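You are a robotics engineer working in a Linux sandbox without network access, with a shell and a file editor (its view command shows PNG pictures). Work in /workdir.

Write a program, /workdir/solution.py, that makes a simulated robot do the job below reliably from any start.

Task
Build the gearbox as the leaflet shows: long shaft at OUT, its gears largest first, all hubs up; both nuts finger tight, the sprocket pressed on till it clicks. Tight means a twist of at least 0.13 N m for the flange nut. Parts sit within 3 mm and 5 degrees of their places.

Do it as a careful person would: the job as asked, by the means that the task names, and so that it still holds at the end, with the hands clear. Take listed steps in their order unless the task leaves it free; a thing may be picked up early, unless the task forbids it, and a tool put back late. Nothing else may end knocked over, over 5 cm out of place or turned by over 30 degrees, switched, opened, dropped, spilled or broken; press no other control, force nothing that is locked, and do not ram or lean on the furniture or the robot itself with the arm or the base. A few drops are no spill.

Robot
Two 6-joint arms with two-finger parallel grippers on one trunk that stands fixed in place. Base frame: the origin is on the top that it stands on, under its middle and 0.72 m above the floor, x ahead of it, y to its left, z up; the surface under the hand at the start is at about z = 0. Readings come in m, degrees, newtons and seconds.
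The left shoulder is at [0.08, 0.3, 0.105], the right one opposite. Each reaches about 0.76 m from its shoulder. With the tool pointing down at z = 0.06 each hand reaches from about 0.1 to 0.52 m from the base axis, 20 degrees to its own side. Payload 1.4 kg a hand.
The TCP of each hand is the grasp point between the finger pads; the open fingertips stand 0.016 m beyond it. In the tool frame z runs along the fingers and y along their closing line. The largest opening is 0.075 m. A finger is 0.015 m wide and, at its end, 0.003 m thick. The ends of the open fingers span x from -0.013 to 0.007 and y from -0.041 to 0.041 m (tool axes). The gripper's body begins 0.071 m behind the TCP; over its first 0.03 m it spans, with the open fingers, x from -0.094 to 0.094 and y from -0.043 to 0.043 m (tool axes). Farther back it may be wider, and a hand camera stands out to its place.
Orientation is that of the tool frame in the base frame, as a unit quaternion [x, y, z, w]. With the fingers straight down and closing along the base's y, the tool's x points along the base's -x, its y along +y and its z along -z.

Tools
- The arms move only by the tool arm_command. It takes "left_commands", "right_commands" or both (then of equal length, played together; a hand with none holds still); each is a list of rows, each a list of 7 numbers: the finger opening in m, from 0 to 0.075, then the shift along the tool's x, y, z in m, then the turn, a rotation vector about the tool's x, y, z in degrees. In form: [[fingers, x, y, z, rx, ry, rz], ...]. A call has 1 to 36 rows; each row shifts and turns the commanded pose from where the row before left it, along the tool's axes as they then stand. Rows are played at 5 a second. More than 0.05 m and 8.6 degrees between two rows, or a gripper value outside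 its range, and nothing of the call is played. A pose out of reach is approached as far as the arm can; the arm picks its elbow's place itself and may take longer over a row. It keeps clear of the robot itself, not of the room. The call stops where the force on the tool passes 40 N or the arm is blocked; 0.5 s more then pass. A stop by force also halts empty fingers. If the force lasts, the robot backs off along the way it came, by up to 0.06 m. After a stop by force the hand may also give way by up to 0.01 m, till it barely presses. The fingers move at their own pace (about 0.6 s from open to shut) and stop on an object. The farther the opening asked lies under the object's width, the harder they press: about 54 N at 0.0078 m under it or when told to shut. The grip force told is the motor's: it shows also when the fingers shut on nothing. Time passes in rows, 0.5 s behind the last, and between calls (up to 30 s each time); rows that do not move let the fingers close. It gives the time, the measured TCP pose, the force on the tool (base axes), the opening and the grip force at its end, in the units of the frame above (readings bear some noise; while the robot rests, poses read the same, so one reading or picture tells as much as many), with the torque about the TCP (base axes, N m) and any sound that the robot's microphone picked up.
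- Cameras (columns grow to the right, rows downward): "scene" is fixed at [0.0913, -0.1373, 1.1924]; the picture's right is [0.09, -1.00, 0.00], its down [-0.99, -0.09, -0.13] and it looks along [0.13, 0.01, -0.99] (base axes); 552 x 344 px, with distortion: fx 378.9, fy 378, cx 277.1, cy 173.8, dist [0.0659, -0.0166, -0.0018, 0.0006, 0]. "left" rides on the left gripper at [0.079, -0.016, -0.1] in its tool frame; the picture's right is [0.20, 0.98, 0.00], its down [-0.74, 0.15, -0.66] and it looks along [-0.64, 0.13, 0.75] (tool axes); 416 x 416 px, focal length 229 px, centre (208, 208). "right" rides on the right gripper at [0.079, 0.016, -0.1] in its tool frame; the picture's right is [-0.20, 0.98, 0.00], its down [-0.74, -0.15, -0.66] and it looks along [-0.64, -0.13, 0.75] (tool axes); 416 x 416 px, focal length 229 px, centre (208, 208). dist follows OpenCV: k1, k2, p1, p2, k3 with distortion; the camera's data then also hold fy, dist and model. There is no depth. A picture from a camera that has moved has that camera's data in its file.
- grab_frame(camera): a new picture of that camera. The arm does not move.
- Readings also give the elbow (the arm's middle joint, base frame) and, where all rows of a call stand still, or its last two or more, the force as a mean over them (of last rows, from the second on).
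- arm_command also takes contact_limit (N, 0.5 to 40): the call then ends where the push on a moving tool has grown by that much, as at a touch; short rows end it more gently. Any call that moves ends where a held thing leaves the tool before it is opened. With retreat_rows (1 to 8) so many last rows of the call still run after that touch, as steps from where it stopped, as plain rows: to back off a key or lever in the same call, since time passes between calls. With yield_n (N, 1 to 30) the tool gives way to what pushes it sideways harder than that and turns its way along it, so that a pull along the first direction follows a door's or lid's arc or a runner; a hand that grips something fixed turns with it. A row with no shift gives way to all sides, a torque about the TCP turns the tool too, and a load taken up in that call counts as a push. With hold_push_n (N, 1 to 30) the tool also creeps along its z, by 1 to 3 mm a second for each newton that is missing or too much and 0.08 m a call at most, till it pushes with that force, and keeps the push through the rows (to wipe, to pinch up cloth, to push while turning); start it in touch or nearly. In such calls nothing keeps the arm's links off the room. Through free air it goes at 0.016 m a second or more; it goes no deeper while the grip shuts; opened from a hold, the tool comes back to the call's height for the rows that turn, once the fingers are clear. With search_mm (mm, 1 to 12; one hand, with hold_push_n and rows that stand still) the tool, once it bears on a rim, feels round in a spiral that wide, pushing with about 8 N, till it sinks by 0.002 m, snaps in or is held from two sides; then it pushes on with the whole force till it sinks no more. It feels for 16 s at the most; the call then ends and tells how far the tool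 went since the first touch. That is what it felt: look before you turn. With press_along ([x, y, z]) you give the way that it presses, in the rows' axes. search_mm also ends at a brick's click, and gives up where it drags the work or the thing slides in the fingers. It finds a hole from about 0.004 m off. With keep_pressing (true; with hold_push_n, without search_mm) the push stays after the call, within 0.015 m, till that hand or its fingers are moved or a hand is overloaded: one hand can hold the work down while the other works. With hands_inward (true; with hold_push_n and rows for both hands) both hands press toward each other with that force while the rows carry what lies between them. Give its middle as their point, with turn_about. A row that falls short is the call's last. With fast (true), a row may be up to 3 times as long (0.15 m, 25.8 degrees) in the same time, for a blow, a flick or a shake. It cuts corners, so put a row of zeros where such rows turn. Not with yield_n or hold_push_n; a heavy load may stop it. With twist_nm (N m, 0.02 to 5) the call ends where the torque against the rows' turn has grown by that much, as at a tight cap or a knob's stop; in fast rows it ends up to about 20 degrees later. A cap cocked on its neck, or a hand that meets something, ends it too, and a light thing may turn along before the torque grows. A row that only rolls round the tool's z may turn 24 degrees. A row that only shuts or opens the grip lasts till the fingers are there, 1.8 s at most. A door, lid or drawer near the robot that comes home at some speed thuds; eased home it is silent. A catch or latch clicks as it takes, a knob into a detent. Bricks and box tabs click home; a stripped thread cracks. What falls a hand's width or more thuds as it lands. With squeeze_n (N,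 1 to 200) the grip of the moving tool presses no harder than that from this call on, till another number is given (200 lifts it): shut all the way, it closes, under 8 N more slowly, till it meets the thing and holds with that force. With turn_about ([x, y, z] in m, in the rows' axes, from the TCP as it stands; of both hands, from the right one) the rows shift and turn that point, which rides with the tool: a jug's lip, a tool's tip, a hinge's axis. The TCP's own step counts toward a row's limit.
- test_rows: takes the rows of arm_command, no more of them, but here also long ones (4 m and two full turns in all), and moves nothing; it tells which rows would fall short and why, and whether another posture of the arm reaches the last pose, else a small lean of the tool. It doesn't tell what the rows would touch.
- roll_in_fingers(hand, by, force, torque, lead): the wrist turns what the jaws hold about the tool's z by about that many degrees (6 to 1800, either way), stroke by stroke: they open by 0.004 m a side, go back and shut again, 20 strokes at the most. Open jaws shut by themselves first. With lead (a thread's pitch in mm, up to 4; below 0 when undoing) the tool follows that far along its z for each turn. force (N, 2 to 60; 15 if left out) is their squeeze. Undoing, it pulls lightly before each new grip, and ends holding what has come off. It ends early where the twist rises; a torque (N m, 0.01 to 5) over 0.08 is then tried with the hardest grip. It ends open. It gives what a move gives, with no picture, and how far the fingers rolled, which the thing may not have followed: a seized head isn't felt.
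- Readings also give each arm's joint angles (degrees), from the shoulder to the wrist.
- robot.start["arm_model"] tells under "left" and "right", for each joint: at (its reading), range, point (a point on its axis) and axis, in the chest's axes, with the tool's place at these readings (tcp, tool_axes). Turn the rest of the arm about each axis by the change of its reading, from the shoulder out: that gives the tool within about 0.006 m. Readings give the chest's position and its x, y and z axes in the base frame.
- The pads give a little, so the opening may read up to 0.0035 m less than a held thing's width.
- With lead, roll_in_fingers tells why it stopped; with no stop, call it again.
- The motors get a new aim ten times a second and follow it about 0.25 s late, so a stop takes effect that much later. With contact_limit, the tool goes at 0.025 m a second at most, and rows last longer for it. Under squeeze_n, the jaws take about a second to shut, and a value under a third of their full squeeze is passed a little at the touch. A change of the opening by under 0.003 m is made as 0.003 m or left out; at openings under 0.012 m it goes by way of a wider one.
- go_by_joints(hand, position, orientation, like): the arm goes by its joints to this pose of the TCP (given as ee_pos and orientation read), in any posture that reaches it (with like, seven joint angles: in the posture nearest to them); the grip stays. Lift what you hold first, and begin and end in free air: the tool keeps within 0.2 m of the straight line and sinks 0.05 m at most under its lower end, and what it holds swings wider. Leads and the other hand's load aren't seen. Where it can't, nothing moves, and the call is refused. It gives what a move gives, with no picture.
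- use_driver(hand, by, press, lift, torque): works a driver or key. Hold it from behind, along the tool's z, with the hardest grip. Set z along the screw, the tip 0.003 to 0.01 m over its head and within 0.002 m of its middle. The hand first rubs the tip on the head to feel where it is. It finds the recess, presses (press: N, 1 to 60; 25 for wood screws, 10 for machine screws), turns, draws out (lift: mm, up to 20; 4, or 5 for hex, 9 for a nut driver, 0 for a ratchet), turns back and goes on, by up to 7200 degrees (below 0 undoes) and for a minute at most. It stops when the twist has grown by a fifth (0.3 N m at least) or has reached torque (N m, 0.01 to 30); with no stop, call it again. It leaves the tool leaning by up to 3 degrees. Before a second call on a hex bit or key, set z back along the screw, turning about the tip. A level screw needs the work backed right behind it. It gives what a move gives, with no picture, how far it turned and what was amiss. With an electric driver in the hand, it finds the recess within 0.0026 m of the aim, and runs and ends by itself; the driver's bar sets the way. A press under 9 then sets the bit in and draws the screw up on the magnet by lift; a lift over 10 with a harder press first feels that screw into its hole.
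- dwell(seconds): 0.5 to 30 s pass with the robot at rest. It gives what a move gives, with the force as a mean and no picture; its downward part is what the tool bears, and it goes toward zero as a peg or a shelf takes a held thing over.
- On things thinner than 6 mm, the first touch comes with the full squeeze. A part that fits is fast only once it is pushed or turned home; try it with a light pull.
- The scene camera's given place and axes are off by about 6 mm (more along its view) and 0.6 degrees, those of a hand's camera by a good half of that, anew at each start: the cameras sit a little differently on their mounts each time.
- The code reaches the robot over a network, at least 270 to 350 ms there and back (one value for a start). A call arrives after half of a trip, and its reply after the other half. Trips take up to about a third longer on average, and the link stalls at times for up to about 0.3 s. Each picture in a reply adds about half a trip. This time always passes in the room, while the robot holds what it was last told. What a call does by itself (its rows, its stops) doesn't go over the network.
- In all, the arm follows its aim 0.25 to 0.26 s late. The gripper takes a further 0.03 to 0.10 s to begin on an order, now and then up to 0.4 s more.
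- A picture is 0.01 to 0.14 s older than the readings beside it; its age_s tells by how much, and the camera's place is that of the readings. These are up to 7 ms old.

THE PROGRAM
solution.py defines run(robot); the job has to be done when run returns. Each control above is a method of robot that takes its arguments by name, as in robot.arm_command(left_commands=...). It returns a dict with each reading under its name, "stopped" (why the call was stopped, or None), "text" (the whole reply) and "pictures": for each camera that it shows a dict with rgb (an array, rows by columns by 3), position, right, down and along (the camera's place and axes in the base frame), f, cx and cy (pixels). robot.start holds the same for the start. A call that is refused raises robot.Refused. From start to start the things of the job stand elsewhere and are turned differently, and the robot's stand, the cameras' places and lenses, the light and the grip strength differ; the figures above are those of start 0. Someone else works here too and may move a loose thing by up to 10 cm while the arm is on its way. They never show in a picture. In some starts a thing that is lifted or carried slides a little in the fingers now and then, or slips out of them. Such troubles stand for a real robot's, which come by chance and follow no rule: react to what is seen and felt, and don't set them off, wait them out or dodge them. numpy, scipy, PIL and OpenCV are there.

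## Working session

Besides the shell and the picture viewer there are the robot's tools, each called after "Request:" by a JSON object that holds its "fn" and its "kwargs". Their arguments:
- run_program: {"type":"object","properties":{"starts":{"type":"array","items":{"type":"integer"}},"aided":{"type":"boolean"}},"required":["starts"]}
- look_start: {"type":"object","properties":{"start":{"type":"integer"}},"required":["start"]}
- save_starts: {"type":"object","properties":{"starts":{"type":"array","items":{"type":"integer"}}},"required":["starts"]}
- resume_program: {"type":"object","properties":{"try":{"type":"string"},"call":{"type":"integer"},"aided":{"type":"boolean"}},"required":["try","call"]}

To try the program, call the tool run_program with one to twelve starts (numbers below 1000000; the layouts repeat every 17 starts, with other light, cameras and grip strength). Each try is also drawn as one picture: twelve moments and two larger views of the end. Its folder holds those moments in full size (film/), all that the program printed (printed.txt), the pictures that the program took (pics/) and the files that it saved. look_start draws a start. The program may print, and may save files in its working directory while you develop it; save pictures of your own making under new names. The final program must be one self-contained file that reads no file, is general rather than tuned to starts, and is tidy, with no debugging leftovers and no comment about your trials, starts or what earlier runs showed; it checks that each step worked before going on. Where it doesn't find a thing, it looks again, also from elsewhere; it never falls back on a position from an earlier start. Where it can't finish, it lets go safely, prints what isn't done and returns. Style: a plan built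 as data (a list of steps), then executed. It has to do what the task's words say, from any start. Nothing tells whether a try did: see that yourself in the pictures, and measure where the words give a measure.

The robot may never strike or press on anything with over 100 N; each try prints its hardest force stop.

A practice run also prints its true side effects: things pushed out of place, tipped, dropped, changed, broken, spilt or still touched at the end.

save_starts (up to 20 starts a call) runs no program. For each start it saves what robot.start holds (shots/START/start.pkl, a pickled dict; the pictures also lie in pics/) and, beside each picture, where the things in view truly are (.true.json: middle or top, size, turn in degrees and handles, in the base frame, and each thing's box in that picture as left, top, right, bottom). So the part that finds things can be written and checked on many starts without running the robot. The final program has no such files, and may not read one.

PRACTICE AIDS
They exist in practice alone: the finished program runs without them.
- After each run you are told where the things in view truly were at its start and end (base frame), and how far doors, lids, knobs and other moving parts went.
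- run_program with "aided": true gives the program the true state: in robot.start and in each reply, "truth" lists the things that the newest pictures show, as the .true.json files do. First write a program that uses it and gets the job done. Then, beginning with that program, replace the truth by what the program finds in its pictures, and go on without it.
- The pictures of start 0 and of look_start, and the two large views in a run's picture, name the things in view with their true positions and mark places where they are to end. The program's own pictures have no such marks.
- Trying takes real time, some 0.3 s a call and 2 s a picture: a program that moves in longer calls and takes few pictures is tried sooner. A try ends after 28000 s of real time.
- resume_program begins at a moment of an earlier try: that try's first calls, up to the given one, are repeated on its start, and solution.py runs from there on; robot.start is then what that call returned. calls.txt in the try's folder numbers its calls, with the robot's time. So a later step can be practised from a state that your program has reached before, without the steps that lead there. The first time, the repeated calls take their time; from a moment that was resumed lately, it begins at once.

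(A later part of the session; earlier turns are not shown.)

```bash
cd /workdir; cat src/e_arm.py src/f_room.py
```

```text
# ---------------------------------------------------------------------- arms

OPEN = 0.075
PINCH = np.array([1.0, 0, 10.0]) * MM
TIP_BEYOND, TIP_HALF = 5 * MM, 6 * MM


def finger_balls():
    """Points on the faces of the shut finger at +y, in mm, with no radius."""
    balls = []
    for z in np.arange(15, -72, -5.0):
        back, inner, outer = (np.interp(-z, -FINGER_Z, table) for table in (FINGER_BACK, FINGER_INNER, FINGER_OUTER))
        back = min(back, -2)
        balls += [(x, y, z, 0) for x in np.linspace(FINGER_FRONT, back, 2 + int((FINGER_FRONT - back) / 9)) for y in (inner, outer)]
        balls += [(FINGER_FRONT, y, z, 0) for y in np.arange(inner + 7, outer - 3, 7)]
    return np.array(balls)


def hull_balls(side, width):
    """Balls (x, y, z, radius) in the tool's frame that stand for fingers, body and camera."""
    finger = FINGER_BALLS + [0, width / MM / 2, 0, 0]
    half, sign = max(43, width / MM / 2 + 30) - 12, 1 if side == "left" else -1
    palm = [(x, y, -83, 12) for x in np.linspace(-82, 4, 8) for y in np.linspace(-half, half, 7)]
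    body = [(-44, 0, z, 32) for z in (-110, -135, -160)]
    camera = [(85, -17 * sign, -106, 24)] + [(x, -8 * sign, -125, 14) for x in (0, 20, 40, 60)]
    return np.vstack([finger, finger * [1, -1, 1, 1], palm, body, camera]) * MM


FINGER_BALLS = finger_balls()


class Arm(Hand):
    """Moves one arm through poses that are given in the true frame."""

    MOST_ROWS = 36

    def __init__(self, robot, belief, side):
        super().__init__(belief, robot.start, side)
        self.robot, self.reply = robot, robot.start
        self.opening, self.held = OPEN, None
        self.aim, self.trail = self.told, np.zeros(6)

    def note(self, reply):
        self.reply, self.width = reply, reply[self.side + "_width"]
        self.read(frame(Rotation.from_quat(reply[self.side + "_orientation"]).as_matrix(), reply[self.side + "_ee_pos"]))

    @property
    def force(self):
        return np.array(self.reply[self.side + "_contact_force"])

    def slack(self, pose):
        return self.linkage.slack(self.linkage.solve(pose) - self.errors[0])

    def still(self, count=1):
        return [[self.opening, 0, 0, 0, 0, 0, 0]] * count

    def rows(self, poses, step):
        """The rows that take the aim through these poses, allowing for how the tool trails it."""
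        rows = []
        for pose in poses:
            goal = twisted(self.linkage.forward(self.joints_for(pose))[0], self.trail)
            twist = twist_between(self.aim, goal)
            for following in between(self.aim, goal, int(max(length(twist[3:]) / step, length(twist[:3]) / (8.4 * DEG))) + 1):
                change = inverse(self.aim) @ following
                rows.append([self.opening, *change[:3, 3].tolist(), *(turn_vector(change[:3, :3]) / DEG).tolist()])
                self.aim = following
        return rows

    def play(self, rows, **options):
        """Plays the rows; tells why they were cut short, if they were."""
        for first in range(0, len(rows), self.MOST_ROWS):
            self.note(self.robot.arm_command(**{self.side + "_commands": rows[first:first + self.MOST_ROWS]}, **options))
            stop = self.reply["stopped"] or next((key for key in self.reply if "out of reach" in key), None)
            if stop:
                self.aim = twisted(self.told, self.trail)
                return stop
        return None

    def follow(self, poses, step=0.045, rest=1):
        stop = self.play(self.rows(poses, step) + self.still(rest))
        if stop:
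            raise Trouble(f"the {self.side} arm was stopped: {stop}")

    def miss(self, pose):
        """How far the tool is from a pose, with a degree counting as a millimetre."""
        twist = twist_between(self.pose, pose)
        return max(length(twist[3:]), length(twist[:3]) / DEG * MM)

    def learn_trail(self, gain):
        self.trail += gain * (twist_between(self.told, self.aim) - self.trail)

    def settle(self, pose, within=1.0 * MM, tries=4):
        """Brings the tool to a pose in free air. The joints stick and slip, so corrections are damped."""
        for _ in range(tries):
            if self.miss(pose) < within:
                break
            gap = twist_between(self.pose, pose)
            self.follow([twisted(pose, -gap * MM / length(gap[3:]) * 2), pose] if length(gap[3:]) > 6 * MM else [pose], 0.015)
            self.learn_trail(0.6)

    def set_opening(self, opening, **options):
        self.opening = float(np.clip(opening, 0, OPEN))
        self.play(self.still(3), **options)

    def lifted(self, pose, height):
        """The pose moved to that height, tilted outward and drawn in no more than the arm needs."""
        outward = level(heading(pose[:3, 3] - self.linkage.base))
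        for cost in range(12):
            for drawn in range(cost // 2 + 1):
                axes = turn(np.cross(outward, Z) * 5 * DEG * (cost - 2 * drawn)) @ pose[:3, :3]
                moved = frame(axes, pose[:3, 3] * [1, 1, 0] + height * Z - 0.02 * drawn * outward)
                if self.slack(moved) > 2.5 * DEG:
                    return moved
        return None

    def balls(self, pose, hull):
        """The hull at a pose, with the wrist and the forearm, in the base frame."""
        spots = self.linkage.forward(self.linkage.solve(pose))[1]
        limbs = np.vstack([spots[4], np.linspace(spots[3], spots[2], 6)])
        return np.vstack([np.c_[carry(pose, hull[:, :3]), hull[:, 3]], np.c_[limbs, np.full(7, 0.045)]])


# ---------------------------------------------------------------------- room

KINDS = ["housing", "rack", "leaflet", "long shaft", "short shaft", "bridge", "sprocket",
         "bearing", "bearing", "nut", "nut", *TEETH]
STAND = np.array([[0.06, 0.3, 0.06, 0, 0.16], [0.06, -0.3, 0.06, 0, 0.16], [0, 0, 0.055, 0, 0.03], [0, 0, 0.03, 0, 1.2]])
ON_TABLE = sigmas_of(0.3, 0, 4, 0.3)


def gaps(balls, solids):
    """The least distance between balls and upright cylinders."""
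    low, high = balls[:, :2].min(0) - 0.08, balls[:, :2].max(0) + 0.08
    near = ((solids[:, :2] + solids[:, 2:3] > low) & (solids[:, :2] - solids[:, 2:3] < high)).all(1)
    solids = np.float32(solids[near & (solids[:, 4] > (balls[:, 2] - balls[:, 3]).min() - 0.04)])
    if not len(solids):
        return 0.04
    x, y, z, radius = np.float32(balls[balls[:, 2] - balls[:, 3] < solids[:, 4].max() + 0.04]).T[..., None]
    across = np.hypot(x - solids[:, 0], y - solids[:, 1]) - solids[:, 2]
    up = np.maximum(solids[:, 3] - z, z - solids[:, 4])
    distance = np.hypot(np.maximum(across, 0), np.maximum(up, 0)) + np.minimum(np.maximum(across, up), 0)
    return float((distance - radius).min(initial=0.04))


class Room:
    """The robot's picture of its workplace: what is where, and how to get about in it."""

    MATCH_NOISE = np.diag(sigmas_of(0.1, 0.1, 0.1, 0.1) ** 2)

    def __init__(self, robot):
        self.robot, self.belief = robot, Belief()
        self.arms = [Arm(robot, self.belief, side) for side in SIDES]
        self.things = [Thing(self.belief, kind) for kind in KINDS]
        self.housing, self.rack, self.leaflet = self.things[:3]

    def known(self, *but):
        return [thing for thing in self.things if thing.known and thing not in but]

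    def named(self, kind):
        return next(thing for thing in self.things if thing.kind == kind)

    def solids(self, *but):
        return np.vstack([STAND] + [thing.solids() for thing in self.known(*but)])

    # ----- looking

    def weigh(self, view, slope, outline, least=0.45):
        """Matches an outline and, if enough of it is found, learns from it."""
        match = outline.match(slope @ self.belief.spread @ slope.T + self.MATCH_NOISE)
        if match is None or match.count < 14:
            return None
        if match.score > least * match.count / (match.count + 10) and match.share > least:
            self.belief.update(slope, self.MATCH_NOISE, match.information, match.target)
            return True
        return False

    def picture(self, arm):
        view = View(self.robot.grab_frame(camera=arm.side)["pictures"][arm.side])
        arm.read(view.told @ inverse(arm.mount))
        view.pose = arm.camera.pose
        if arm.width > 0.02 and not arm.held:
            slope = arm.slope() - lever(arm.pose[:3, 3] - arm.camera.position) @ arm.camera.slope()
            self.weigh(view, slope, Outline(view, Shape(finger_edges(arm.width / MM)), arm.pose, [], masked=False), 0.6)
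            view.pose = arm.camera.pose
        view.hide_gripper(arm.pose, arm.width)
        return view

    def sight(self, arm, view, thing):
        """Whether the thing is where it is believed to be; None if the view can't tell."""
        view.pose = arm.camera.pose
        outline = Outline(view, thing.shape, thing.pose, self.solids(thing))
        return self.weigh(view, thing.slope_against(arm.camera), outline)

    def look(self, arm, *things):
        """Takes a picture and tells for each of these things whether it shows it."""
        view = self.picture(arm)
        others = [thing for thing in self.known(self.housing, self.leaflet, *things) if length(thing.position - arm.camera.position) < 0.35]
        seen = {thing: self.sight(arm, view, thing) for thing in [self.housing, *things, *others]}
        self.last_view = view
        return [seen[thing] for thing in things]

    # ----- getting about

    def leaflet_gap(self, balls):
        x, y, z = carry(inverse(self.leaflet.pose), balls[:, :3]).T
        before = z * np.sin(LEAFLET_LEAN) - x * np.cos(LEAFLET_LEAN)
        return (np.max([before, abs(y) - LEAFLET_HALF * MM, z - LEAFLET_TALL * MM, x - 0.2], 0) - balls[:, 3]).min()

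    def clearance(self, arm, pose, hull, solids):
        """How near the arm comes to anything at that pose; the fingers may touch the table."""
        balls = arm.balls(pose, hull)
        bulky = balls[balls[:, 3] > 0.0115]
        gap = min(gaps(balls[:-3], solids), (bulky[:, 2] - bulky[:, 3]).min())
        return min(gap, self.leaflet_gap(balls) - 0.005) if self.leaflet.known else gap

    def hull(self, arm):
        """The arm's hull with what it holds."""
        balls = hull_balls(arm.side, max(arm.opening, arm.width))
        if arm.held:
            rims = [[x + radius * np.cos(angle), y + radius * np.sin(angle), z] for x, y, radius, foot, top in arm.held.shape.solids
                    for z in np.linspace(foot, top, 2 + int((top - foot) / 15)) for angle in np.linspace(0, 2 * np.pi, int(4 + radius / 1.5), endpoint=False)]
            balls = np.vstack([balls, np.c_[carry(arm.held.local, np.array(rims) * MM), np.zeros(len(rims))]])
        return balls

    def column(self, arm, pose, height):
        """Poses straight up from this one, or None if the arm doesn't get that high."""
        count = int(np.ceil((height - pose[2, 3]) / 0.03))
        poses = [pose] + [arm.lifted(pose, z) for z in np.linspace(pose[2, 3], height, max(count, 0) + 1)[1:]]
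        return None if any(pose is None for pose in poses) else poses

    def sweep(self, arm, first, second):
        """Poses between two others, with the joints moving evenly."""
        start, end = arm.linkage.solve(first), arm.linkage.solve(second)
        count = int(max(abs(end - start).max() / (7 * DEG), length(second[:3, 3] - first[:3, 3]) / 0.025)) + 1
        return [arm.linkage.forward(joints)[0] for joints in np.linspace(start, end, count + 1)[1:-1]]

    def route(self, arm, goal):
        """Up, across and down, as low as leaves room; drawn in toward the arm's foot if that is needed."""
        hull, solids = self.hull(arm), self.solids(arm.held)
        best, best_gap = None, -np.inf
        for drawn in (0, 0.05, 0.1):
            for height in (0.07, 0.1, 0.13, 0.16, 0.19, 0.22, 0.25, 0.28):
                up, down = self.column(arm, arm.pose, height), self.column(arm, goal, height)
                if up is None or down is None:
                    break
                inner = [shifted(pose, -drawn * level(heading(pose[:3, 3] - arm.linkage.base))) for pose in (up[-1], down[-1])]
                stops = [up[-1], *(pose for pose in inner if drawn and arm.slack(pose) > 2 * DEG), down[-1]]
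                across = [pose for first, second in zip(stops, stops[1:]) for pose in self.sweep(arm, first, second) + [second]][:-1]
                gap = min((min(self.clearance(arm, pose, hull, solids), carry(pose, hull[:, :3])[:, 2].min() - 0.015)
                           for pose in across), default=1)
                if gap > best_gap:
                    best, best_gap = up[1:] + across + down[::-1], gap
                if gap > 0.022:
                    return best
            if best_gap > 0.012:
                break
        if best_gap < 0.004:
            raise Trouble(f"no free way for the {arm.side} arm")
        return best

    def travel(self, arm, goal):
        arm.follow(self.route(arm, goal))
        arm.learn_trail(0.9)
        arm.settle(goal, 5 * MM, 2)
```

```bash
cd /workdir; cat src/g_handling.py src/h_assembly.py
```

```text
# ------------------------------------------------------------------ handling

@dataclass(frozen=True)
class Grip:
    """The fingertips' height over a part's foot, its width there, and the turn between its pairs of flats."""
    tip: float
    width: float
    period: float = 0.0


GRIPS = {"bearing": Grip(5 * MM, 35 * MM), "long shaft": Grip(60 * MM, 15 * MM), "short shaft": Grip(40 * MM, 15 * MM),
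         "bridge": Grip(2 * MM, 38 * MM, np.pi), "nut": Grip(4 * MM, 15 * MM, 60 * DEG), "sprocket": Grip(6.5 * MM, 26 * MM),
         **{name: Grip(12 * MM, 26 * MM) for name in TEETH}}
TILTS = np.arange(0, 46, 5) * DEG
SPARE = 16 * MM


def grasp_pose(kind, foot, yaw, tilt):
    """The tool's pose on an upright part with its foot there."""
    axes = tool_axes(yaw, tilt)
    return frame(axes, foot + (GRIPS[kind].tip + TIP_BEYOND * np.cos(tilt) + TIP_HALF * np.sin(tilt)) * Z - axes @ PINCH)


def yaw_of(tool):
    return heading(tool[:3, 1]) - np.pi / 2


@dataclass(frozen=True)
class Grasp:
    cost: float
    arm: Arm
    yaw: float
    tilt: float


@dataclass(frozen=True)
class Berth:
    """Where a part is taken or left: its foot, the straight way up from there, and the tool's possible headings."""
    foot: np.ndarray
    rise: float
    yaws: np.ndarray
    spare: float = SPARE
    sunk: float = 0.0
    tilts: tuple = (0.0, np.pi)


class Handler(Room):
    """Picks parts up and puts them down."""

    def berth_of(self, thing):
        period = GRIPS[thing.kind].period
        across = heading(thing.pose[:3, 0]) + np.pi / 2
        yaws = across + np.arange(0, 2 * np.pi - 0.01, period) if period else np.arange(0, 360, 15) * DEG
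        return Berth(thing.position, 0.025, yaws)

    def best_grasp(self, arm, thing, berth, tilt):
        """The best heading of the tool at a berth, or None."""
        if not berth.tilts[0] <= tilt <= berth.tilts[1]:
            return None
        hull, solids = hull_balls(arm.side, GRIPS[thing.kind].width + berth.spare), self.solids(thing)
        outward, best = heading(berth.foot - arm.linkage.base), None
        for yaw in sorted(berth.yaws, key=lambda yaw: abs(wrap(yaw - outward))):
            pose = grasp_pose(thing.kind, berth.foot, yaw, tilt)
            cost = 0.6 * abs(wrap(yaw - outward)) + 1.5 * tilt + 5 * max(tilt - 25 * DEG, 0)
            slack = min(arm.slack(pose), arm.slack(shifted(pose, berth.rise * Z)))
            if slack < 2 * DEG or best and cost > best.cost:
                continue
            column = self.column(arm, shifted(pose, berth.rise * Z), 0.16)
            if column is None:
                continue
            gap = self.clearance(arm, pose, hull, solids) + berth.sunk
            if gap > 0.002:
                gap = min(gap, *(self.clearance(arm, above, hull, solids) for above in column[::2]))
            cost += max(0.018 - gap, 0) ** 2 / 0.008 ** 2 + max(6 * DEG - slack, 0) / (4 * DEG)
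            if gap > 0.002 and (not best or cost < best.cost):
                best = Grasp(cost, arm, yaw, tilt)
        return best

    def best_pair(self, arm, thing, source, target):
        """The cheapest grasp at one berth and its counterpart at the other, or None."""
        pairs = []
        for tilt in TILTS:
            leave = self.best_grasp(arm, thing, target, tilt)
            take = leave and self.best_grasp(arm, thing, source, tilt)
            if take:
                pairs.append((take, leave))
        return min(pairs, key=lambda pair: pair[0].cost + pair[1].cost, default=None)

    def park(self, arm):
        """Swings the arm out to its own side."""
        outward = (85 if arm.side == "left" else -85) * DEG
        goal = frame(tool_axes(outward, 20 * DEG), arm.linkage.base * [1, 1, 0] + 0.24 * level(outward) + 0.19 * Z)
        if arm.miss(goal) > 0.03:
            self.travel(arm, goal)

    def take_over(self, arm):
        for other in self.arms:
            if other is not arm:
                self.park(other)

    def pick(self, thing, grasp):
        arm, grip = grasp.arm, GRIPS[thing.kind]
        offset = grasp.yaw - heading(thing.pose[:3, 0])

        def goal(height=0.0):
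            yaw = heading(thing.pose[:3, 0]) + offset if grip.period else grasp.yaw
            return shifted(grasp_pose(thing.kind, thing.position, yaw, grasp.tilt), height * Z)

        self.take_over(arm)
        arm.opening = grip.width + SPARE
        clear = thing.shape.tall - grip.tip
        self.travel(arm, arm.lifted(goal(), goal(clear + 0.055)[2, 3]))
        self.belief.loosen(thing.slot, ON_TABLE * [0, 0, 1, 1, 1, 0])
        if not self.look(arm, thing)[0]:
            raise Trouble(f"the {thing.kind} is not where it was")
        for height in (clear + 0.008,):
            arm.settle(arm.lifted(goal(), goal(height)[2, 3]), 1.5 * MM, 2)
            self.look(arm, thing)
        arm.settle(goal(), 1.2 * MM, 5)
        self.close_on(arm, thing)

    def close_on(self, arm, thing):
        grip = GRIPS[thing.kind]
        arm.set_opening(0)
        if not -4.5 * MM < arm.width - grip.width < 1.5 * MM:
            raise Trouble(f"the fingers did not close on the {thing.kind} as they should")
        yaw, own = yaw_of(arm.pose), heading(thing.pose[:3, 0])
        own -= wrap(own + np.pi / 2 - yaw, grip.period) if grip.period else 0
        pinch = carry(arm.pose, PINCH)
        foot = thing.position - level(yaw + np.pi / 2) * ((thing.position - pinch) @ level(yaw + np.pi / 2))
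        thing.put(arm, inverse(arm.pose) @ upright(foot, own), np.array([0.7 * DEG, 1.5 * DEG, 0.7 * DEG, MM, 0.4 * MM, MM]))
        arm.held = thing

    def holding(self, arm, foot, yaw):
        """The tool's pose that has the held part upright with its foot there."""
        thing = arm.held
        pose = upright(foot) @ inverse(thing.local)
        return upright(foot, yaw - yaw_of(pose)) @ inverse(thing.local)

    def let_go(self, arm, parent, local, sigmas, spare=SPARE):
        thing, arm.held = arm.held, None
        arm.set_opening(GRIPS[thing.kind].width + spare)
        thing.put(parent, local, sigmas)

    def free_spots(self, thing, arms):
        """Places on the table that these arms reach and that leave the most room round the thing."""
        own = thing.solids()
        balls, solids = np.c_[own[:, :2] - thing.position[:2], np.full(len(own), 0.005), own[:, 2]], self.solids(thing)
        spots = []
        for spot in itertools.product(np.arange(0.14, 0.48, 0.02), np.arange(-0.5, 0.51, 0.02), [0.0]):
            reaches = [length((spot - arm.linkage.base)[:2]) for arm in arms]
            if min(reaches) > 0.24 and max(reaches) < 0.48 and self.leaflet_gap(balls + [*spot, 0]) > 0.08:
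                room = gaps(balls + [*spot, 0], solids)
                if room > 0.012:
                    spots.append((0.2 * max(max(reaches), 0.36) - room + 0.02 * length(spot - thing.position), spot))
        chosen = []
        for _, spot in sorted(spots):
            if all(length(np.subtract(spot, other)) > 0.035 for other in chosen):
                chosen.append(np.array(spot))
        return chosen[:10]

    def fetch(self, thing, arm, target):
        """Gets the thing into this arm's hand, by way of the table if it can't take it as the target needs."""
        for _ in range(3):
            source = self.berth_of(thing)
            direct = self.best_pair(arm, thing, source, target)
            cost, detour = total(direct) - 2.0, None
            for giver in self.arms if cost > 1.0 and "shaft" not in thing.kind else ():
                if all(self.best_grasp(giver, thing, source, tilt) is None for tilt in TILTS):
                    continue
                for spot in self.free_spots(thing, [arm, giver]):
                    stage = Berth(spot, 0.025, source.yaws)
                    onward = self.best_pair(arm, thing, stage, target)
                    there = total(onward) < cost and self.best_pair(giver, thing, source, stage)
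                    if there and total(onward) + total(there) / 2 < cost:
                        cost, detour = total(onward) + total(there) / 2, (spot, *there)
                        if total(onward) < 3.0:
                            break
            if detour:
                spot, take, leave = detour
                self.pick(thing, take)
                self.put_down(take.arm, spot, leave.yaw)
            elif direct:
                self.pick(thing, direct[0])
                return direct[1]
            else:
                break
        raise Trouble(f"found no way to take the {thing.kind}")

    def put_down(self, arm, spot, yaw):
        thing = arm.held
        self.travel(arm, self.holding(arm, spot + 0.02 * Z, yaw))
        self.look(arm, thing)
        arm.follow([self.holding(arm, spot + height * Z, yaw) for height in (0.008, 0.003, 0, -0.002, -0.003)])
        self.let_go(arm, None, upright(thing.position * [1, 1, 0], heading(thing.pose[:3, 0])), ON_TABLE + [0, 0, 3 * DEG, 0, 0, 0])
        arm.follow([shifted(arm.pose, 0.025 * Z)])


def total(pair):
    return pair[0].cost + pair[1].cost if pair else np.inf


# ------------------------------------------------------------------ assembly

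SHAFT_FOOT, GEAR_FOOT, SPROCKET_FOOT, NUT_FOOT = 14, 31, 124, POST_TOP + BRIDGE_TALL
CLOSE_FIT = 8 * MM
SLIDE = sigmas_of(1.5, 1.5, 0.7, 1.0)
STROKE = 60 * DEG


def tip_pose(point, yaw, tilt):
    """The tool's pose with the tips of the shut fingers on a point."""
    axes = tool_axes(yaw, tilt)
    return frame(axes, point + (TIP_BEYOND * np.cos(tilt) + TIP_HALF * np.sin(tilt)) * Z - axes @ PINCH)


class Builder(Handler):
    """Fits the parts, with the arm that stands nearer to the housing."""

    @property
    def arm(self):
        return min(self.arms, key=lambda arm: length(arm.linkage.base - self.housing.position))

    @property
    def ahead(self):
        return heading(self.housing.pose[:3, 0])

    def place(self, y, z):
        return carry(self.housing.pose, np.array([0, y, z]) * MM)

    def height(self, thing):
        return (thing.position[2] - self.housing.position[2]) / MM

    def frontal(self, y, z, rise=0.02, sunk=0.0):
        """A berth between the posts, which the tool reaches from the front."""
        return Berth(self.place(y, z), rise, self.ahead + np.arange(-45, 46, 7.5) * DEG, CLOSE_FIT, sunk)

    # ----- moves that the steps share

    def check_hold(self, *others):
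        """Looks how the part now sits in the fingers."""
        part = self.arm.held
        for doubt in (1, 3):
            self.belief.loosen(part.slot, doubt * SLIDE)
            if self.look(self.arm, part, *others)[0]:
                return
        raise Trouble(f"the {part.kind} is not in the fingers as it was taken")

    def line_up(self, held_at, *others):
        """Brings the held part just over its hole or pin; held_at(rise) is the tool's pose that high over it."""
        for _ in range(3):
            self.arm.settle(held_at(5 * MM), 0.8 * MM, 3)
            self.look(self.arm, self.arm.held, *others)
            if length((self.arm.held.position - (held_at(0) @ self.arm.held.local)[:3, 3])[:2]) < 0.7 * MM:
                break

    def approach(self, held_at, *others, over=0.018):
        arm = self.arm
        self.travel(arm, arm.lifted(held_at(0), held_at(over)[2, 3]))
        self.check_hold(*others)
        self.line_up(held_at, *others)

    def push(self, poses, step=2 * MM):
        """Aims through these poses, which the soft arm follows as far as it can; gives the held part's height."""
        self.arm.follow(poses, step, 2)
        return self.height(self.arm.held)

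    def enter(self, held_at, *others):
        """Starts the held part into its hole or onto its pin, feeling round if it lands on the rim."""
        def entered(poses, step):
            self.push(poses, step)
            return self.arm.held.position[2] < (held_at(-2.5 * MM) @ self.arm.held.local)[2, 3]

        for _ in range(3):
            low = held_at(-8 * MM)
            spiral = [shifted(low, min(turns + 2, 16) / 16 * 3 * MM * level(1.05 * turns)) for turns in range(20)]
            if entered([held_at(-7 * MM)], 2 * MM) or entered(spiral + [low], 0.01):
                return
            self.arm.follow([held_at(9 * MM)])
            self.check_hold(*others)
            self.line_up(held_at, *others)
        raise Trouble(f"the {self.arm.held.kind} does not go in")

    def release(self, y, z, sigmas, rise=0.03):
        """Eases off, opens and draws back."""
        arm = self.arm
        arm.follow([shifted(arm.pose, -MM * Z)])
        own = heading(arm.held.pose[:3, 0]) - self.ahead
        self.let_go(arm, self.housing, upright(np.array([0, y, z]) * MM, own), sigmas, CLOSE_FIT)
        arm.follow([arm.lifted(arm.pose, arm.pose[2, 3] + rise * share) for share in (0.5, 1)], 0.015)

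    def lies_home(self, part, y, z, sigmas, within=2.5):
        """Looks whether the part lies level at its place; None if it isn't seen."""
        part.put(self.housing, upright(np.array([0, y, z]) * MM, heading(part.local[:3, 0])), sigmas)
        if not self.look(self.arm, part)[0]:
            return None
        if self.height(part) > z + within or lean_of(part.local) > 3.5 * DEG:
            return False
        part.put(self.housing, upright(np.array([0, y, z]) * MM, heading(part.local[:3, 0])), sigmas_of(0.5, 2, 0.3, 0.3))
        return True

    def press(self, point, grasp, depth):
        """Presses on a point with the tips of the shut fingers."""
        arm, pose = self.arm, tip_pose(point, grasp.yaw, grasp.tilt)
        start, opening, arm.opening = arm.pose, arm.opening, 0.0
        arm.follow([shifted(pose, 0.012 * Z)])
        arm.settle(shifted(pose, 0.006 * Z), MM, 2)
        arm.follow([shifted(pose, -depth * Z)], 3 * MM, 2)
        arm.follow([shifted(pose, 0.012 * Z), start], 0.015)
        arm.set_opening(opening)

    # ----- the steps

    def seat_bearing(self, bearing, y, z):
        grasp = self.fetch(bearing, self.arm, self.frontal(y, 21, sunk=0.008))

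        def held_at(rise):
            return self.holding(self.arm, self.place(y, SEAT_TOP) + rise * Z, grasp.yaw)

        self.approach(held_at)
        self.enter(held_at)
        self.push([held_at(-11 * MM)])
        self.release(y, z, sigmas_of(5, 0, 0.4, 2))
        for attempt in range(6):
            state = self.lies_home(bearing, y, z, sigmas_of(5, 0, 0.4, 2), 1.7)
            if state:
                return
            high = heading(-bearing.pose[:3, 2]) if state is False else self.ahead + attempt * 2.4
            self.press(self.place(y, z + BEARING_TALL + 2) + 13.5 * MM * level(high), grasp, 10 * MM)
        raise Trouble("the bearing does not lie flat in its seat")

    def stand_shaft(self, shaft, y, z):
        grasp = self.fetch(shaft, self.arm, self.frontal(y, z))
        self.arm.follow([shifted(self.arm.pose, 0.022 * Z)], 4 * MM)

        def held_at(rise):
            return self.holding(self.arm, self.place(y, SEAT_FLOOR + BEARING_TALL) + rise * Z, grasp.yaw)

        self.approach(held_at)
        self.enter(held_at)
        for sway in (0, 1, 2):
            home = held_at(-19 * MM)
            rocking = [twisted(home, np.r_[sway * DEG * level(angle), 0, 0, 0]) for angle in range(7 * bool(sway))]
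            if self.push(rocking + [home]) < z + 3:
                return self.release(y, z, sigmas_of(0.5, 0, 0.3, 0.3), 0.07)
        raise Trouble(f"the {shaft.kind} does not go down into its bearing")

    def shaft_at(self, y):
        return self.named("long shaft" if y < 0 else "short shaft")

    def over_shaft(self, shaft, grasp):
        def held_at(rise):
            return self.holding(self.arm, carry(shaft.pose, (shaft.shape.tall + 1.5 * MM) * Z) + rise * Z, grasp.yaw)
        return held_at

    def add_gear(self, gear, y, z):
        """The gear at IN comes first and may slide down the last bit; its partner at OUT is led into mesh."""
        arm, shaft = self.arm, self.shaft_at(y)
        low = z + 6 if y < 0 else max(z + 6, 72)
        grasp = self.fetch(gear, arm, self.frontal(y, low, shaft.shape.tall + (SHAFT_FOOT + 8 - low) * MM))
        self.belief.loosen(shaft.slot, sigmas_of(0.3, 0, 0, 0))
        self.approach(self.over_shaft(shaft, grasp), shaft, over=0.03)
        self.enter(self.over_shaft(shaft, grasp), shaft)
        hull, solids = hull_balls(arm.side, GRIPS[gear.kind].width + CLOSE_FIT), self.solids(gear)
        while low > z + 6 and self.clearance(arm, self.holding(arm, self.place(y, low - 6), grasp.yaw), hull, solids) > 2 * MM:
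            low -= 2
        for _ in range(3):
            self.lower_gear(gear, grasp, y, low)
            self.release(y, z, sigmas_of(2, 0, 0.6, 4))
            if self.lies_home(gear, y, z, sigmas_of(2, 0, 0.6, 4), 3.5):
                return
            arm.settle(grasp_pose(gear.kind, self.place(y, max(self.height(gear), low)), grasp.yaw, grasp.tilt), 1.2 * MM, 4)
            self.close_on(arm, gear)
        raise Trouble(f"the {gear.kind} does not come down to its place")

    def lower_gear(self, gear, grasp, y, low):
        """Pushes the gear down; where tooth meets tooth, lifts it, turns it by part of a tooth and pushes again."""
        def held(height, teeth):
            return self.holding(self.arm, self.place(y, height), grasp.yaw + teeth * 2 * np.pi / TEETH[gear.kind])

        self.arm.follow([held(low + 10, 0)], 0.01, 0)
        last = 0
        for teeth in (0, 1 / 3, -1 / 3, 1 / 6, -1 / 6):
            lifting = [held(low + 9, last), held(low + 9, teeth)] if teeth else []
            if self.push(lifting + [held(low - 6, teeth)], 4 * MM) < low + 0.5:
                return
            last = teeth

    def lay_bridge(self, bridge, y, z):
        arm = self.arm
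        grasp = self.fetch(bridge, arm, Berth(self.place(y, z), 0.012, self.ahead + np.array([-90, 90]) * DEG, CLOSE_FIT, tilts=(0, 31 * DEG)))
        mouth = SHAFT_FOOT + self.shaft_at(-1).shape.tall / MM + 1.5

        def held_at(rise):
            """Lengthwise over the studs, rolled about its length as far as the wrist needs up there."""
            along = level(self.ahead + np.pi / 2)
            goal = upright(self.place(y, mouth) + rise * Z, self.ahead + np.pi * round((heading(bridge_in_hand) + grasp.yaw - self.ahead) / np.pi))
            poses = [twisted(goal, np.r_[-along * roll, 0, 0, 0]) @ inverse(bridge.local) for roll in np.arange(0, 20, 0.5) * DEG]
            return next((pose for pose in poses if arm.slack(pose) > 1.5 * DEG), poses[-1])

        bridge_in_hand = level(heading(bridge.pose[:3, 0]) - yaw_of(arm.pose))
        self.approach(held_at, over=0.016)
        self.enter(held_at)
        for sway in (0, 1, 2):
            home = held_at((z - mouth - 5) * MM)
            rocking = [shifted(home, sway * MM * level(angle)) for angle in range(7 * bool(sway))]
            if self.push([held_at(-depth * MM) for depth in (12, 18, 24) if not sway] + rocking + [home], 3 * MM) < z + 2:
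                break
        self.release(y, z, sigmas_of(1, 0.5, 0.6, 3), 0.02)
        if not self.lies_home(bridge, y, z, sigmas_of(1, 0.5, 0.6, 3)):
            raise Trouble("the bridge does not lie on the posts")
```

```bash
cd /workdir; cat dev/common.py dev/trace.py dev/xs.py dev/x8.py dev/build.py dev/sh.py dev/off.py
```

```text
# ---------------- dev helpers
import pickle, os, sys, time
np.set_printoptions(precision=2, suppress=True, linewidth=170)
KIND = {'ball bearing': 'bearing', 'short input shaft': 'short shaft', 'long output shaft': 'long shaft', 'bearing bridge': 'bridge', 'flange nut': 'nut', 'drive sprocket': 'sprocket'}
def kind_of(n): return KIND.get(n, n.replace('-hubbed', ''))
class Tap:
    """counts calls and logs replies"""
    def __init__(s, robot, n=0):
        s.r = robot; s.start = robot.start; s.Refused = robot.Refused; s.n = n; s.truth = robot.start.get('truth'); s.f = open('replies.txt', 'a')
    def __getattr__(s, k):
        if k.startswith('__'): raise AttributeError(k)
        def call(**a):
            rep = getattr(s.r, k)(**a); s.n += 1
            if 'truth' in rep: s.truth = rep['truth']
            opts = {x: (y if 'commands' not in x else len(y)) for x, y in a.items()}
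            s.f.write(f"{s.n} {k} {opts} " + str({x: y for x, y in rep.items() if x not in ('text', 'pictures', 'truth', 'chest position', 'chest axes') and 'elbow' not in x and (x.split('_')[0] not in SIDES or any(x.split('_')[0] in str(z) for z in (*a, *[v for v in a.values() if isinstance(v, str)])))}) + '\n'); s.f.flush()
            return rep
        return call
    def __getstate__(s): return {'n': s.n}
    def __setstate__(s, d): s.__dict__.update(d)
def by_truth(room, truth):
    T = {}
    for t in truth: T.setdefault(kind_of(t['name']), []).append(t)
    a, b = (np.array(T[k][0]['centre']) * [1, 1, 0] for k in ('long shaft', 'short shaft'))
    yaw = round((heading(b - a) / DEG - 90) / 45) * 45 * DEG
    room.rack.put(None, upright((a + b) / 2, yaw), sigmas_of(.05, 1, 2, .2))
    h = (a + b) / 2 - turn(yaw * Z) @ [.115, .2, 0]
    room.housing.put(None, upright(h, yaw), sigmas_of(.02, .5, 2, .1))
    room.leaflet.put(None, upright(h + .185 * level(yaw), yaw), sigmas_of(.1, 5, 30, 1))
    for th in room.things[3:]:
        t = T[th.kind].pop()
        th.put(None, upright([*t['centre'][:2], t['foot_top_z'][0]], (t['yaw'] - (90 if th.kind == 'bridge' else 0)) * DEG), sigmas_of(.3, 30 if th.kind in ('nut', 'sprocket') else 2 if th.kind == 'bridge' else 0, 2, .3))
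SHOTS = []
_pic, _sight = Room.picture, Room.sight
def pic2(s, arm):
    v = _pic(s, arm); SHOTS.append(dict(n=s.robot.n, side=arm.side, seen=[])); return v
def sight2(s, arm, view, thing):
    r = _sight(s, arm, view, thing)
    SHOTS[-1]['seen'].append((s.things.index(thing), r))
    SHOTS[-1].update(cam=arm.camera.pose, tool=arm.pose, told=arm.told, width=arm.width, errors=arm.errors.copy(), held=arm.held and s.things.index(arm.held),
                     poses=[t.pose if t.known else None for t in s.things], truth=s.robot.truth)
    return r
Room.picture, Room.sight = pic2, sight2
def save(job, tag):
    class P(pickle.Pickler):
        def persistent_id(s, o):
            if isinstance(o, Shape): return ('shape', next(k for k, v in SHAPES.items() if v is o))
            if isinstance(o, Tap): return ('robot', '')
            if isinstance(o, type) and o.__name__ in globals() and globals()[o.__name__] is o and o.__module__ == Room.__module__: return ('class', o.__name__)
    P(open(f'state_{job.robot.n}_{tag}.pkl', 'wb')).dump(job)
    pickle.dump(SHOTS, open('shots.pkl', 'wb'))
def load(robot, path):
    tap = Tap(robot, int(os.path.basename(path).split('_')[1]))
    class U(pickle.Unpickler):
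        def persistent_load(s, p): return SHAPES[p[1]] if p[0] == 'shape' else tap if p[0] == 'robot' else globals()[p[1]]
    return U(open(path, 'rb')).load()
def mm(v): return (np.asarray(v) * 1e3).round(1)
def tw(t): return np.r_[t[:3] / DEG, t[3:] / MM].round(1)
# ---------------- dev trace
_log = open('log.txt', 'a', buffering=1)
def log(*a): print(*a, file=_log)
def rel(room, th): return tw(twist_between(np.eye(4), inverse(room.housing.pose) @ th.pose))
def tr(room, th):
    c = [t for t in room.robot.truth or [] if kind_of(t['name']) == th.kind]
    t = min(c, key=lambda t: length(np.array(t['centre']) - th.position), default=None)
    return t and f"true {mm(t['centre'][:2])} z{mm(t['foot_top_z'])} tilt {t['tilt']} yaw {t['yaw']}"
def traced(cls, name, show):
    fn = getattr(cls, name)
    def wrap_(s, *a, **k):
        try: r = fn(s, *a, **k)
        except Trouble as e:
            if not getattr(e, 'logged', 0): log('   !!', s.robot.n, name, e); e.logged = 1
            raise
        log(f'  {s.robot.n} {name}', show(s, r, *a)); return r
    setattr(cls, name, wrap_)
def sounds(arm): return {k: v for k, v in arm.reply.items() if k not in ('t', 'stopped', 'text', 'pictures', 'truth') and k.split('_')[0] not in SIDES and 'chest' not in k} or ''
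traced(Room, 'look', lambda s, r, arm, *th: f"{arm.side[0]}{len(SHOTS)} {r} " + (f"{th[0].kind} {rel(s, th[0])} at {mm(th[0].position)} {tr(s, th[0])}" if th else ''))
traced(Handler, 'close_on', lambda s, r, arm, th: f"{arm.side} {th.kind} w {mm(arm.width)} tilt {np.arccos(min(1, -arm.pose[2, 2])) / DEG:.0f} yaw {yaw_of(arm.pose) / DEG:.0f} at {mm(th.position)}")
traced(Handler, 'put_down', lambda s, r, arm, spot, yaw: f"{mm(spot)}")
traced(Builder, 'push', lambda s, r, poses, *a: f"aim {mm((poses[-1] @ s.arm.held.local)[2, 3])} got {rel(s, s.arm.held)} F {s.arm.force} {sounds(s.arm)}")
traced(Builder, 'press', lambda s, r, p, *a: f"{mm(p - s.housing.position)}")
traced(Builder, 'lies_home', lambda s, r, *a: r)
STEPS = [('bearing', 0, 'seat_bearing', -25, 16.5), ('bearing', 1, 'seat_bearing', 25, 16.5), ('short shaft', 0, 'stand_shaft', 25, 14), ('long shaft', 0, 'stand_shaft', -25, 14)]
STEPS += [(n, 0, 'add_gear', y, 31 + 19 * lv) for n, y, lv in [('small red gear', 25, 0), ('large red gear', -25, 0), ('small yellow gear', 25, 1), ('large yellow gear', -25, 1), ('large blue gear', 25, 2), ('small blue gear', -25, 2), ('large green gear', 25, 3), ('small green gear', -25, 3)]]
STEPS += [('bridge', 0, 'lay_bridge', 0, 110)]
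def calibrate(room, arm):
    H = room.housing
    room.look(arm)
    yaw = heading(H.position - arm.linkage.base)
    for dx, dy, z, dyaw, tilt in ((-.03, 0, .19, 0, 20), (0, .03, .18, 25, 15), (-.02, -.02, .18, -25, 20)):
        room.travel(arm, frame(tool_axes(yaw + dyaw * DEG, tilt * DEG), H.position + [dx, dy, z])); room.look(arm)
def at(room, y, z): return carry(room.housing.pose, np.array([0, y, z]) * MM)
def named(room, kind, k=0): return [t for t in room.things if t.kind == kind][k]
def push(room, arm, foot, yaw, step=.002, still=2):
    st = arm.play(arm.rows([room.holding(arm, foot, yaw)], step) + arm.still(still))
    log('   push to', mm(foot[2]), st, rel(room, arm.held), arm.force, arm.width, arm.reply.get('sound', ''))
    return arm.held.position[2]
def release(room, arm, y, z, spare=.008, rise=.03, sig=(2, 0, .6, 3)):
    th = arm.held
    arm.follow([shifted(arm.pose, -.001 * Z)])
    room.let_go(arm, room.housing, upright(np.array([0, y, z]) * MM), sigmas_of(*sig), spare)
    arm.follow([shifted(arm.pose, rise * Z)], .015)
    log('  after', room.look(arm, th), rel(room, th), tr(room, th))
def relocate(room, th):
    room.robot.grab_frame(camera='scene')
    c = [t for t in room.robot.truth if kind_of(t['name']) == th.kind and t['foot_top_z'][0] < .008]
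    others = [o for o in room.things if o.kind == th.kind and o is not th]
    c = [t for t in c if all(length(np.array(t['centre'])[:2] - o.position[:2]) > .015 for o in others)]
    log('relocate', c)
    t = c[0]
    th.put(None, upright([*t['centre'][:2], t['foot_top_z'][0]], (t['yaw'] - (90 if th.kind == 'bridge' else 0)) * DEG), sigmas_of(.3, 30 if th.kind in ('nut', 'sprocket') else 2 if th.kind == 'bridge' else 0, 4, .3))
def stroke(room, arm, foot, yaw0, yaw1, z0, z1, tilt, **opt):
    n = int(abs(yaw1 - yaw0) / (8 * DEG)) + 1
    poses = [grasp_pose('nut', foot + (z0 + (z1 - z0) * k / n) * Z, yaw0 + (yaw1 - yaw0) * k / n, tilt) for k in range(1, n + 1)]
    return arm.play(arm.rows(poses, .04) + arm.still(1), **opt)
def nut_z(arm, tilt): return carry(arm.pose, PINCH)[2] - (GRIPS['nut'].tip + TIP_BEYOND * np.cos(tilt) + TIP_HALF * np.sin(tilt))
def do_nut(room, arm, n, y):
    out = heading(at(room, y, 0) - arm.linkage.base)
    leave = room.fetch(n, arm, Berth(at(room, y, 126), .02, np.array([out]), .008, tilts=(14 * DEG, 26 * DEG)))
    log(n.kind, 'fetched', arm.width, leave.yaw / DEG, leave.tilt / DEG, leave.cost)
    tilt = leave.tilt; y0, y1 = out + 60 * DEG, out - 60 * DEG
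    mouth = lambda: at(room, y, STUD_TOP)
    room.travel(arm, room.holding(arm, mouth() + .018 * Z, out))
    log('  look', room.look(arm, n), rel(room, n), tr(room, n))
    arm.follow([room.holding(arm, mouth() + .01 * Z, out + a * DEG) for a in (20, 40, 55)])
    for k in range(3):
        arm.settle(room.holding(arm, mouth() + .005 * Z, y0), .7 * MM, 3)
        s = room.look(arm, n); err = n.position - mouth()
        log('  look', s, mm(err), tr(room, n))
        if length(err[:2]) < .7 * MM: break
    save(room, 'nut-hover')
    push(room, arm, mouth() - .007 * Z, y0)
    log('  look', room.look(arm, n), rel(room, n), tr(room, n))
    foot = at(room, y, 0)
    z = nut_z(arm, tilt)
    st = arm.play(arm.rows([room.holding(arm, mouth() - .007 * Z, a) for a in np.linspace(y0, y1, 16)[1:]], .04) + arm.still(1))
    log('  first', st, rel(room, n), arm.force, arm.reply[arm.side + '_torque'], room.look(arm, n), rel(room, n), tr(room, n))
    z = n.position[2]
    room.let_go(arm, room.housing, inverse(room.housing.pose) @ upright(foot + z * Z, heading(n.pose[:3, 0])), sigmas_of(1, 3, .5, 1), .009)
    for k in range(36):
        stroke(room, arm, foot, y1, y0, z, z, tilt)
        arm.set_opening(0); w = arm.width; za = nut_z(arm, tilt)
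        st = stroke(room, arm, foot, y0, y1, z, z - .001, tilt, twist_nm=.25)
        zb, yb, tq = nut_z(arm, tilt), (yaw_of(arm.pose) - out) / DEG, arm.reply[arm.side + '_torque']
        arm.set_opening(.024)
        if k < 4 or k % 3 == 0 or st:
            room.belief.loosen(n.slot, sigmas_of(0, 5, 0, 1.5)); s = room.look(arm, n); t = tr(room, n)
            z = float(t.split('z[')[1].split()[0]) * MM if t else z
        log('  stroke', k, w, mm([za, zb]), round(yb), tq, st, sounds(arm), s, rel(room, n), t)
        if st: break
    arm.follow([shifted(arm.pose, .03 * Z)], .015)
def do_sprocket(room, arm, sp, shaft):
    out = heading(at(room, -25, 0) - arm.linkage.base); top = lambda: carry(shaft.pose, shaft.shape.tall * Z + .0015 * Z)
    leave = room.fetch(sp, arm, Berth(at(room, -25, 126), .025, out + np.arange(-30, 31, 15) * DEG, .008))
    log(sp.kind, 'fetched', arm.width, leave.yaw / DEG, leave.tilt / DEG, leave.cost)
    room.travel(arm, room.holding(arm, top() + .02 * Z, leave.yaw))
    log('  look', room.look(arm, sp, shaft), rel(room, sp), tr(room, sp))
    for k in range(3):
        arm.settle(room.holding(arm, top() + .005 * Z, leave.yaw), .7 * MM, 3)
        s = room.look(arm, sp); err = sp.position - top()
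        log('  look', s, mm(err), tr(room, sp))
        if length(err[:2]) < .7 * MM: break
    save(room, 'sprocket-hover')
    for z in (136, 130, 124, 118, 112, 106, 100, 94, 88):
        push(room, arm, at(room, -25, z), leave.yaw)
        log('     ', sounds(arm), room.look(arm, sp), rel(room, sp), tr(room, sp))
        if sounds(arm) or arm.reply['stopped']: log(arm.reply['text']); break
    arm.follow([arm.pose])
    release(room, arm, -25, 125)

def tried(room, fn, th, *a):
    for k in range(3):
        try:
            log('==', th.kind); fn(th, *a); save(room, th.kind.replace(' ', '-')); return
        except Trouble as e:
            log('TROUBLE', e)
            if 'left the tool' not in str(e) and 'not where' not in str(e) and 'close on' not in str(e): raise
            for x in room.arms:
                x.held = None; th.known = False; x.set_opening(.06); room.park(x)
            relocate(room, th)
def run(robot):
    room = Builder(Tap(robot)); by_truth(room, robot.start['truth'])
    try:
        arm = room.arm
        other = next(a for a in room.arms if a is not arm)
        H = room.housing; yaw = heading(H.position - other.linkage.base); room.park(arm)
        for d, dyaw in ((.2, 0), (.17, 20), (.2, -20)):
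            room.travel(other, frame(tool_axes(yaw + dyaw * DEG, 25 * DEG), H.position - d * level(yaw) + .19 * Z)); room.look(other, H)
        room.park(other)
        yaw = heading(H.position - arm.linkage.base)
        room.travel(arm, frame(tool_axes(yaw, 20 * DEG), H.position - .06 * level(yaw) + .2 * Z))
        calibrate(room, arm); save(room, 'cal')
        for kind, k, fn, y, z in STEPS:
            if 'gear' not in kind: tried(room, getattr(room, fn), named(room, kind, k), y, z)
        tried(room, lambda th, y: do_nut(room, arm, th, y), named(room, 'nut', 0), 88)
        tried(room, lambda th: do_sprocket(room, arm, th, room.named('long shaft')), named(room, 'sprocket'))
    except Trouble as e:
        print('ended:', e)
    finally:
        pickle.dump(SHOTS, open('shots.pkl', 'wb'))
import glob,sys
src=''.join(open(f).read() for f in sorted(glob.glob('/workdir/src/*.py')))
open('/workdir/dev/core.py','w').write(src)
out=src+''.join('\n\n'+open('/workdir/dev/'+t).read() for t in sys.argv[1:])
open('/workdir/solution.py','w').write(out)
"""sh.py run:idx[:thing] ... -> mosaic of hand pictures with overlays"""
from off import *
import u,pickle,glob,cv2
os.chdir('/tmp'); globals().update({k:v for k,v in vars(env()).items() if not k.startswith('__')})
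_c={}
def shots(run):
    if run not in _c:
        d='/workdir/runs/'+run
        S=pickle.load(open(d+'/shots.pkl','rb'))
        fs=sorted([f for f in glob.glob(d+'/pics/*.png') if 'scene' not in f and '/000_' not in f],key=lambda f:int(os.path.basename(f).split('_')[0]))
        assert len(fs)==len(S),(len(fs),len(S))
        for s,f in zip(S,fs): s['file']=f
        _c[run]=S
    return _c[run]
def viewof(s):
    p=u.loadpic(s['file']); v=View(p); v.pose=s['cam']; v.hide_gripper(s['tool'],s['width']); v.rgb=p['rgb']; return v
def solids_of(s,*but):
    out=[]
    for k,p in enumerate(s['poses']):
        if p is None or k in but: continue
        t=Thing(Belief(),KINDS[k]); t.local=p; out.append(t.solids())
    return np.vstack(out)
def draw(s,ks,half=60,scale=4,poses=None,lines=True):
    v=viewof(s); poses=poses or s['poses']
    c=np.int32(v.project(carry(poses[ks[0]],[0,0,SHAPES[KINDS[ks[0]]].tall/2 if SHAPES[KINDS[ks[0]]].solids else 0]))) if half<208 else np.array([208,208])
    c=np.clip(c,half,416-half); o=c-half
    im=cv2.resize(v.rgb[o[1]:o[1]+2*half,o[0]:o[0]+2*half],None,fx=scale,fy=scale,interpolation=cv2.INTER_CUBIC)
    im=np.uint8(255*(im/255.)**.8)
    if lines:
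      for k in ks:
        px=Outline(v,SHAPES[KINDS[k]],poses[k],solids_of(s,k)).lay(np.zeros(6))[0]
        for p in px: cv2.circle(im,tuple(np.int32((p-o)*scale)),1,(0,255,255) if k else (255,0,255),-1)
    return im
if __name__=='__main__':
    n,half,scale=int(sys.argv[1]),int(sys.argv[2]),float(sys.argv[3]); ims=[]
    for a in sys.argv[4:]:
        run,i,*k=a.split(':'); s=shots(run)[int(i)-1]
        ks=[int(x) for x in k if x!='n'] or [x for x,_ in s['seen'][1:2]]+[0]
        ims.append(draw(s,ks,half,scale,lines='n' not in k))
    u.mosaic(ims,n)
import sys,os;sys.path.insert(0,'/workdir/dev')
import numpy as np
def env(*tails):
    import glob
    src=''.join(open(f).read() for f in sorted(glob.glob('/workdir/src/*.py')))
    src+=''.join('\n\n'+open('/workdir/dev/'+t).read() for t in tails)
    import types
    m=types.ModuleType('sol'); sys.modules['sol']=m
    open('/tmp/sol_env.py','w').write(src)
    exec(compile(src,'/tmp/sol_env.py','exec'),m.__dict__); return m
class Null:
    start={}; Refused=Exception
```

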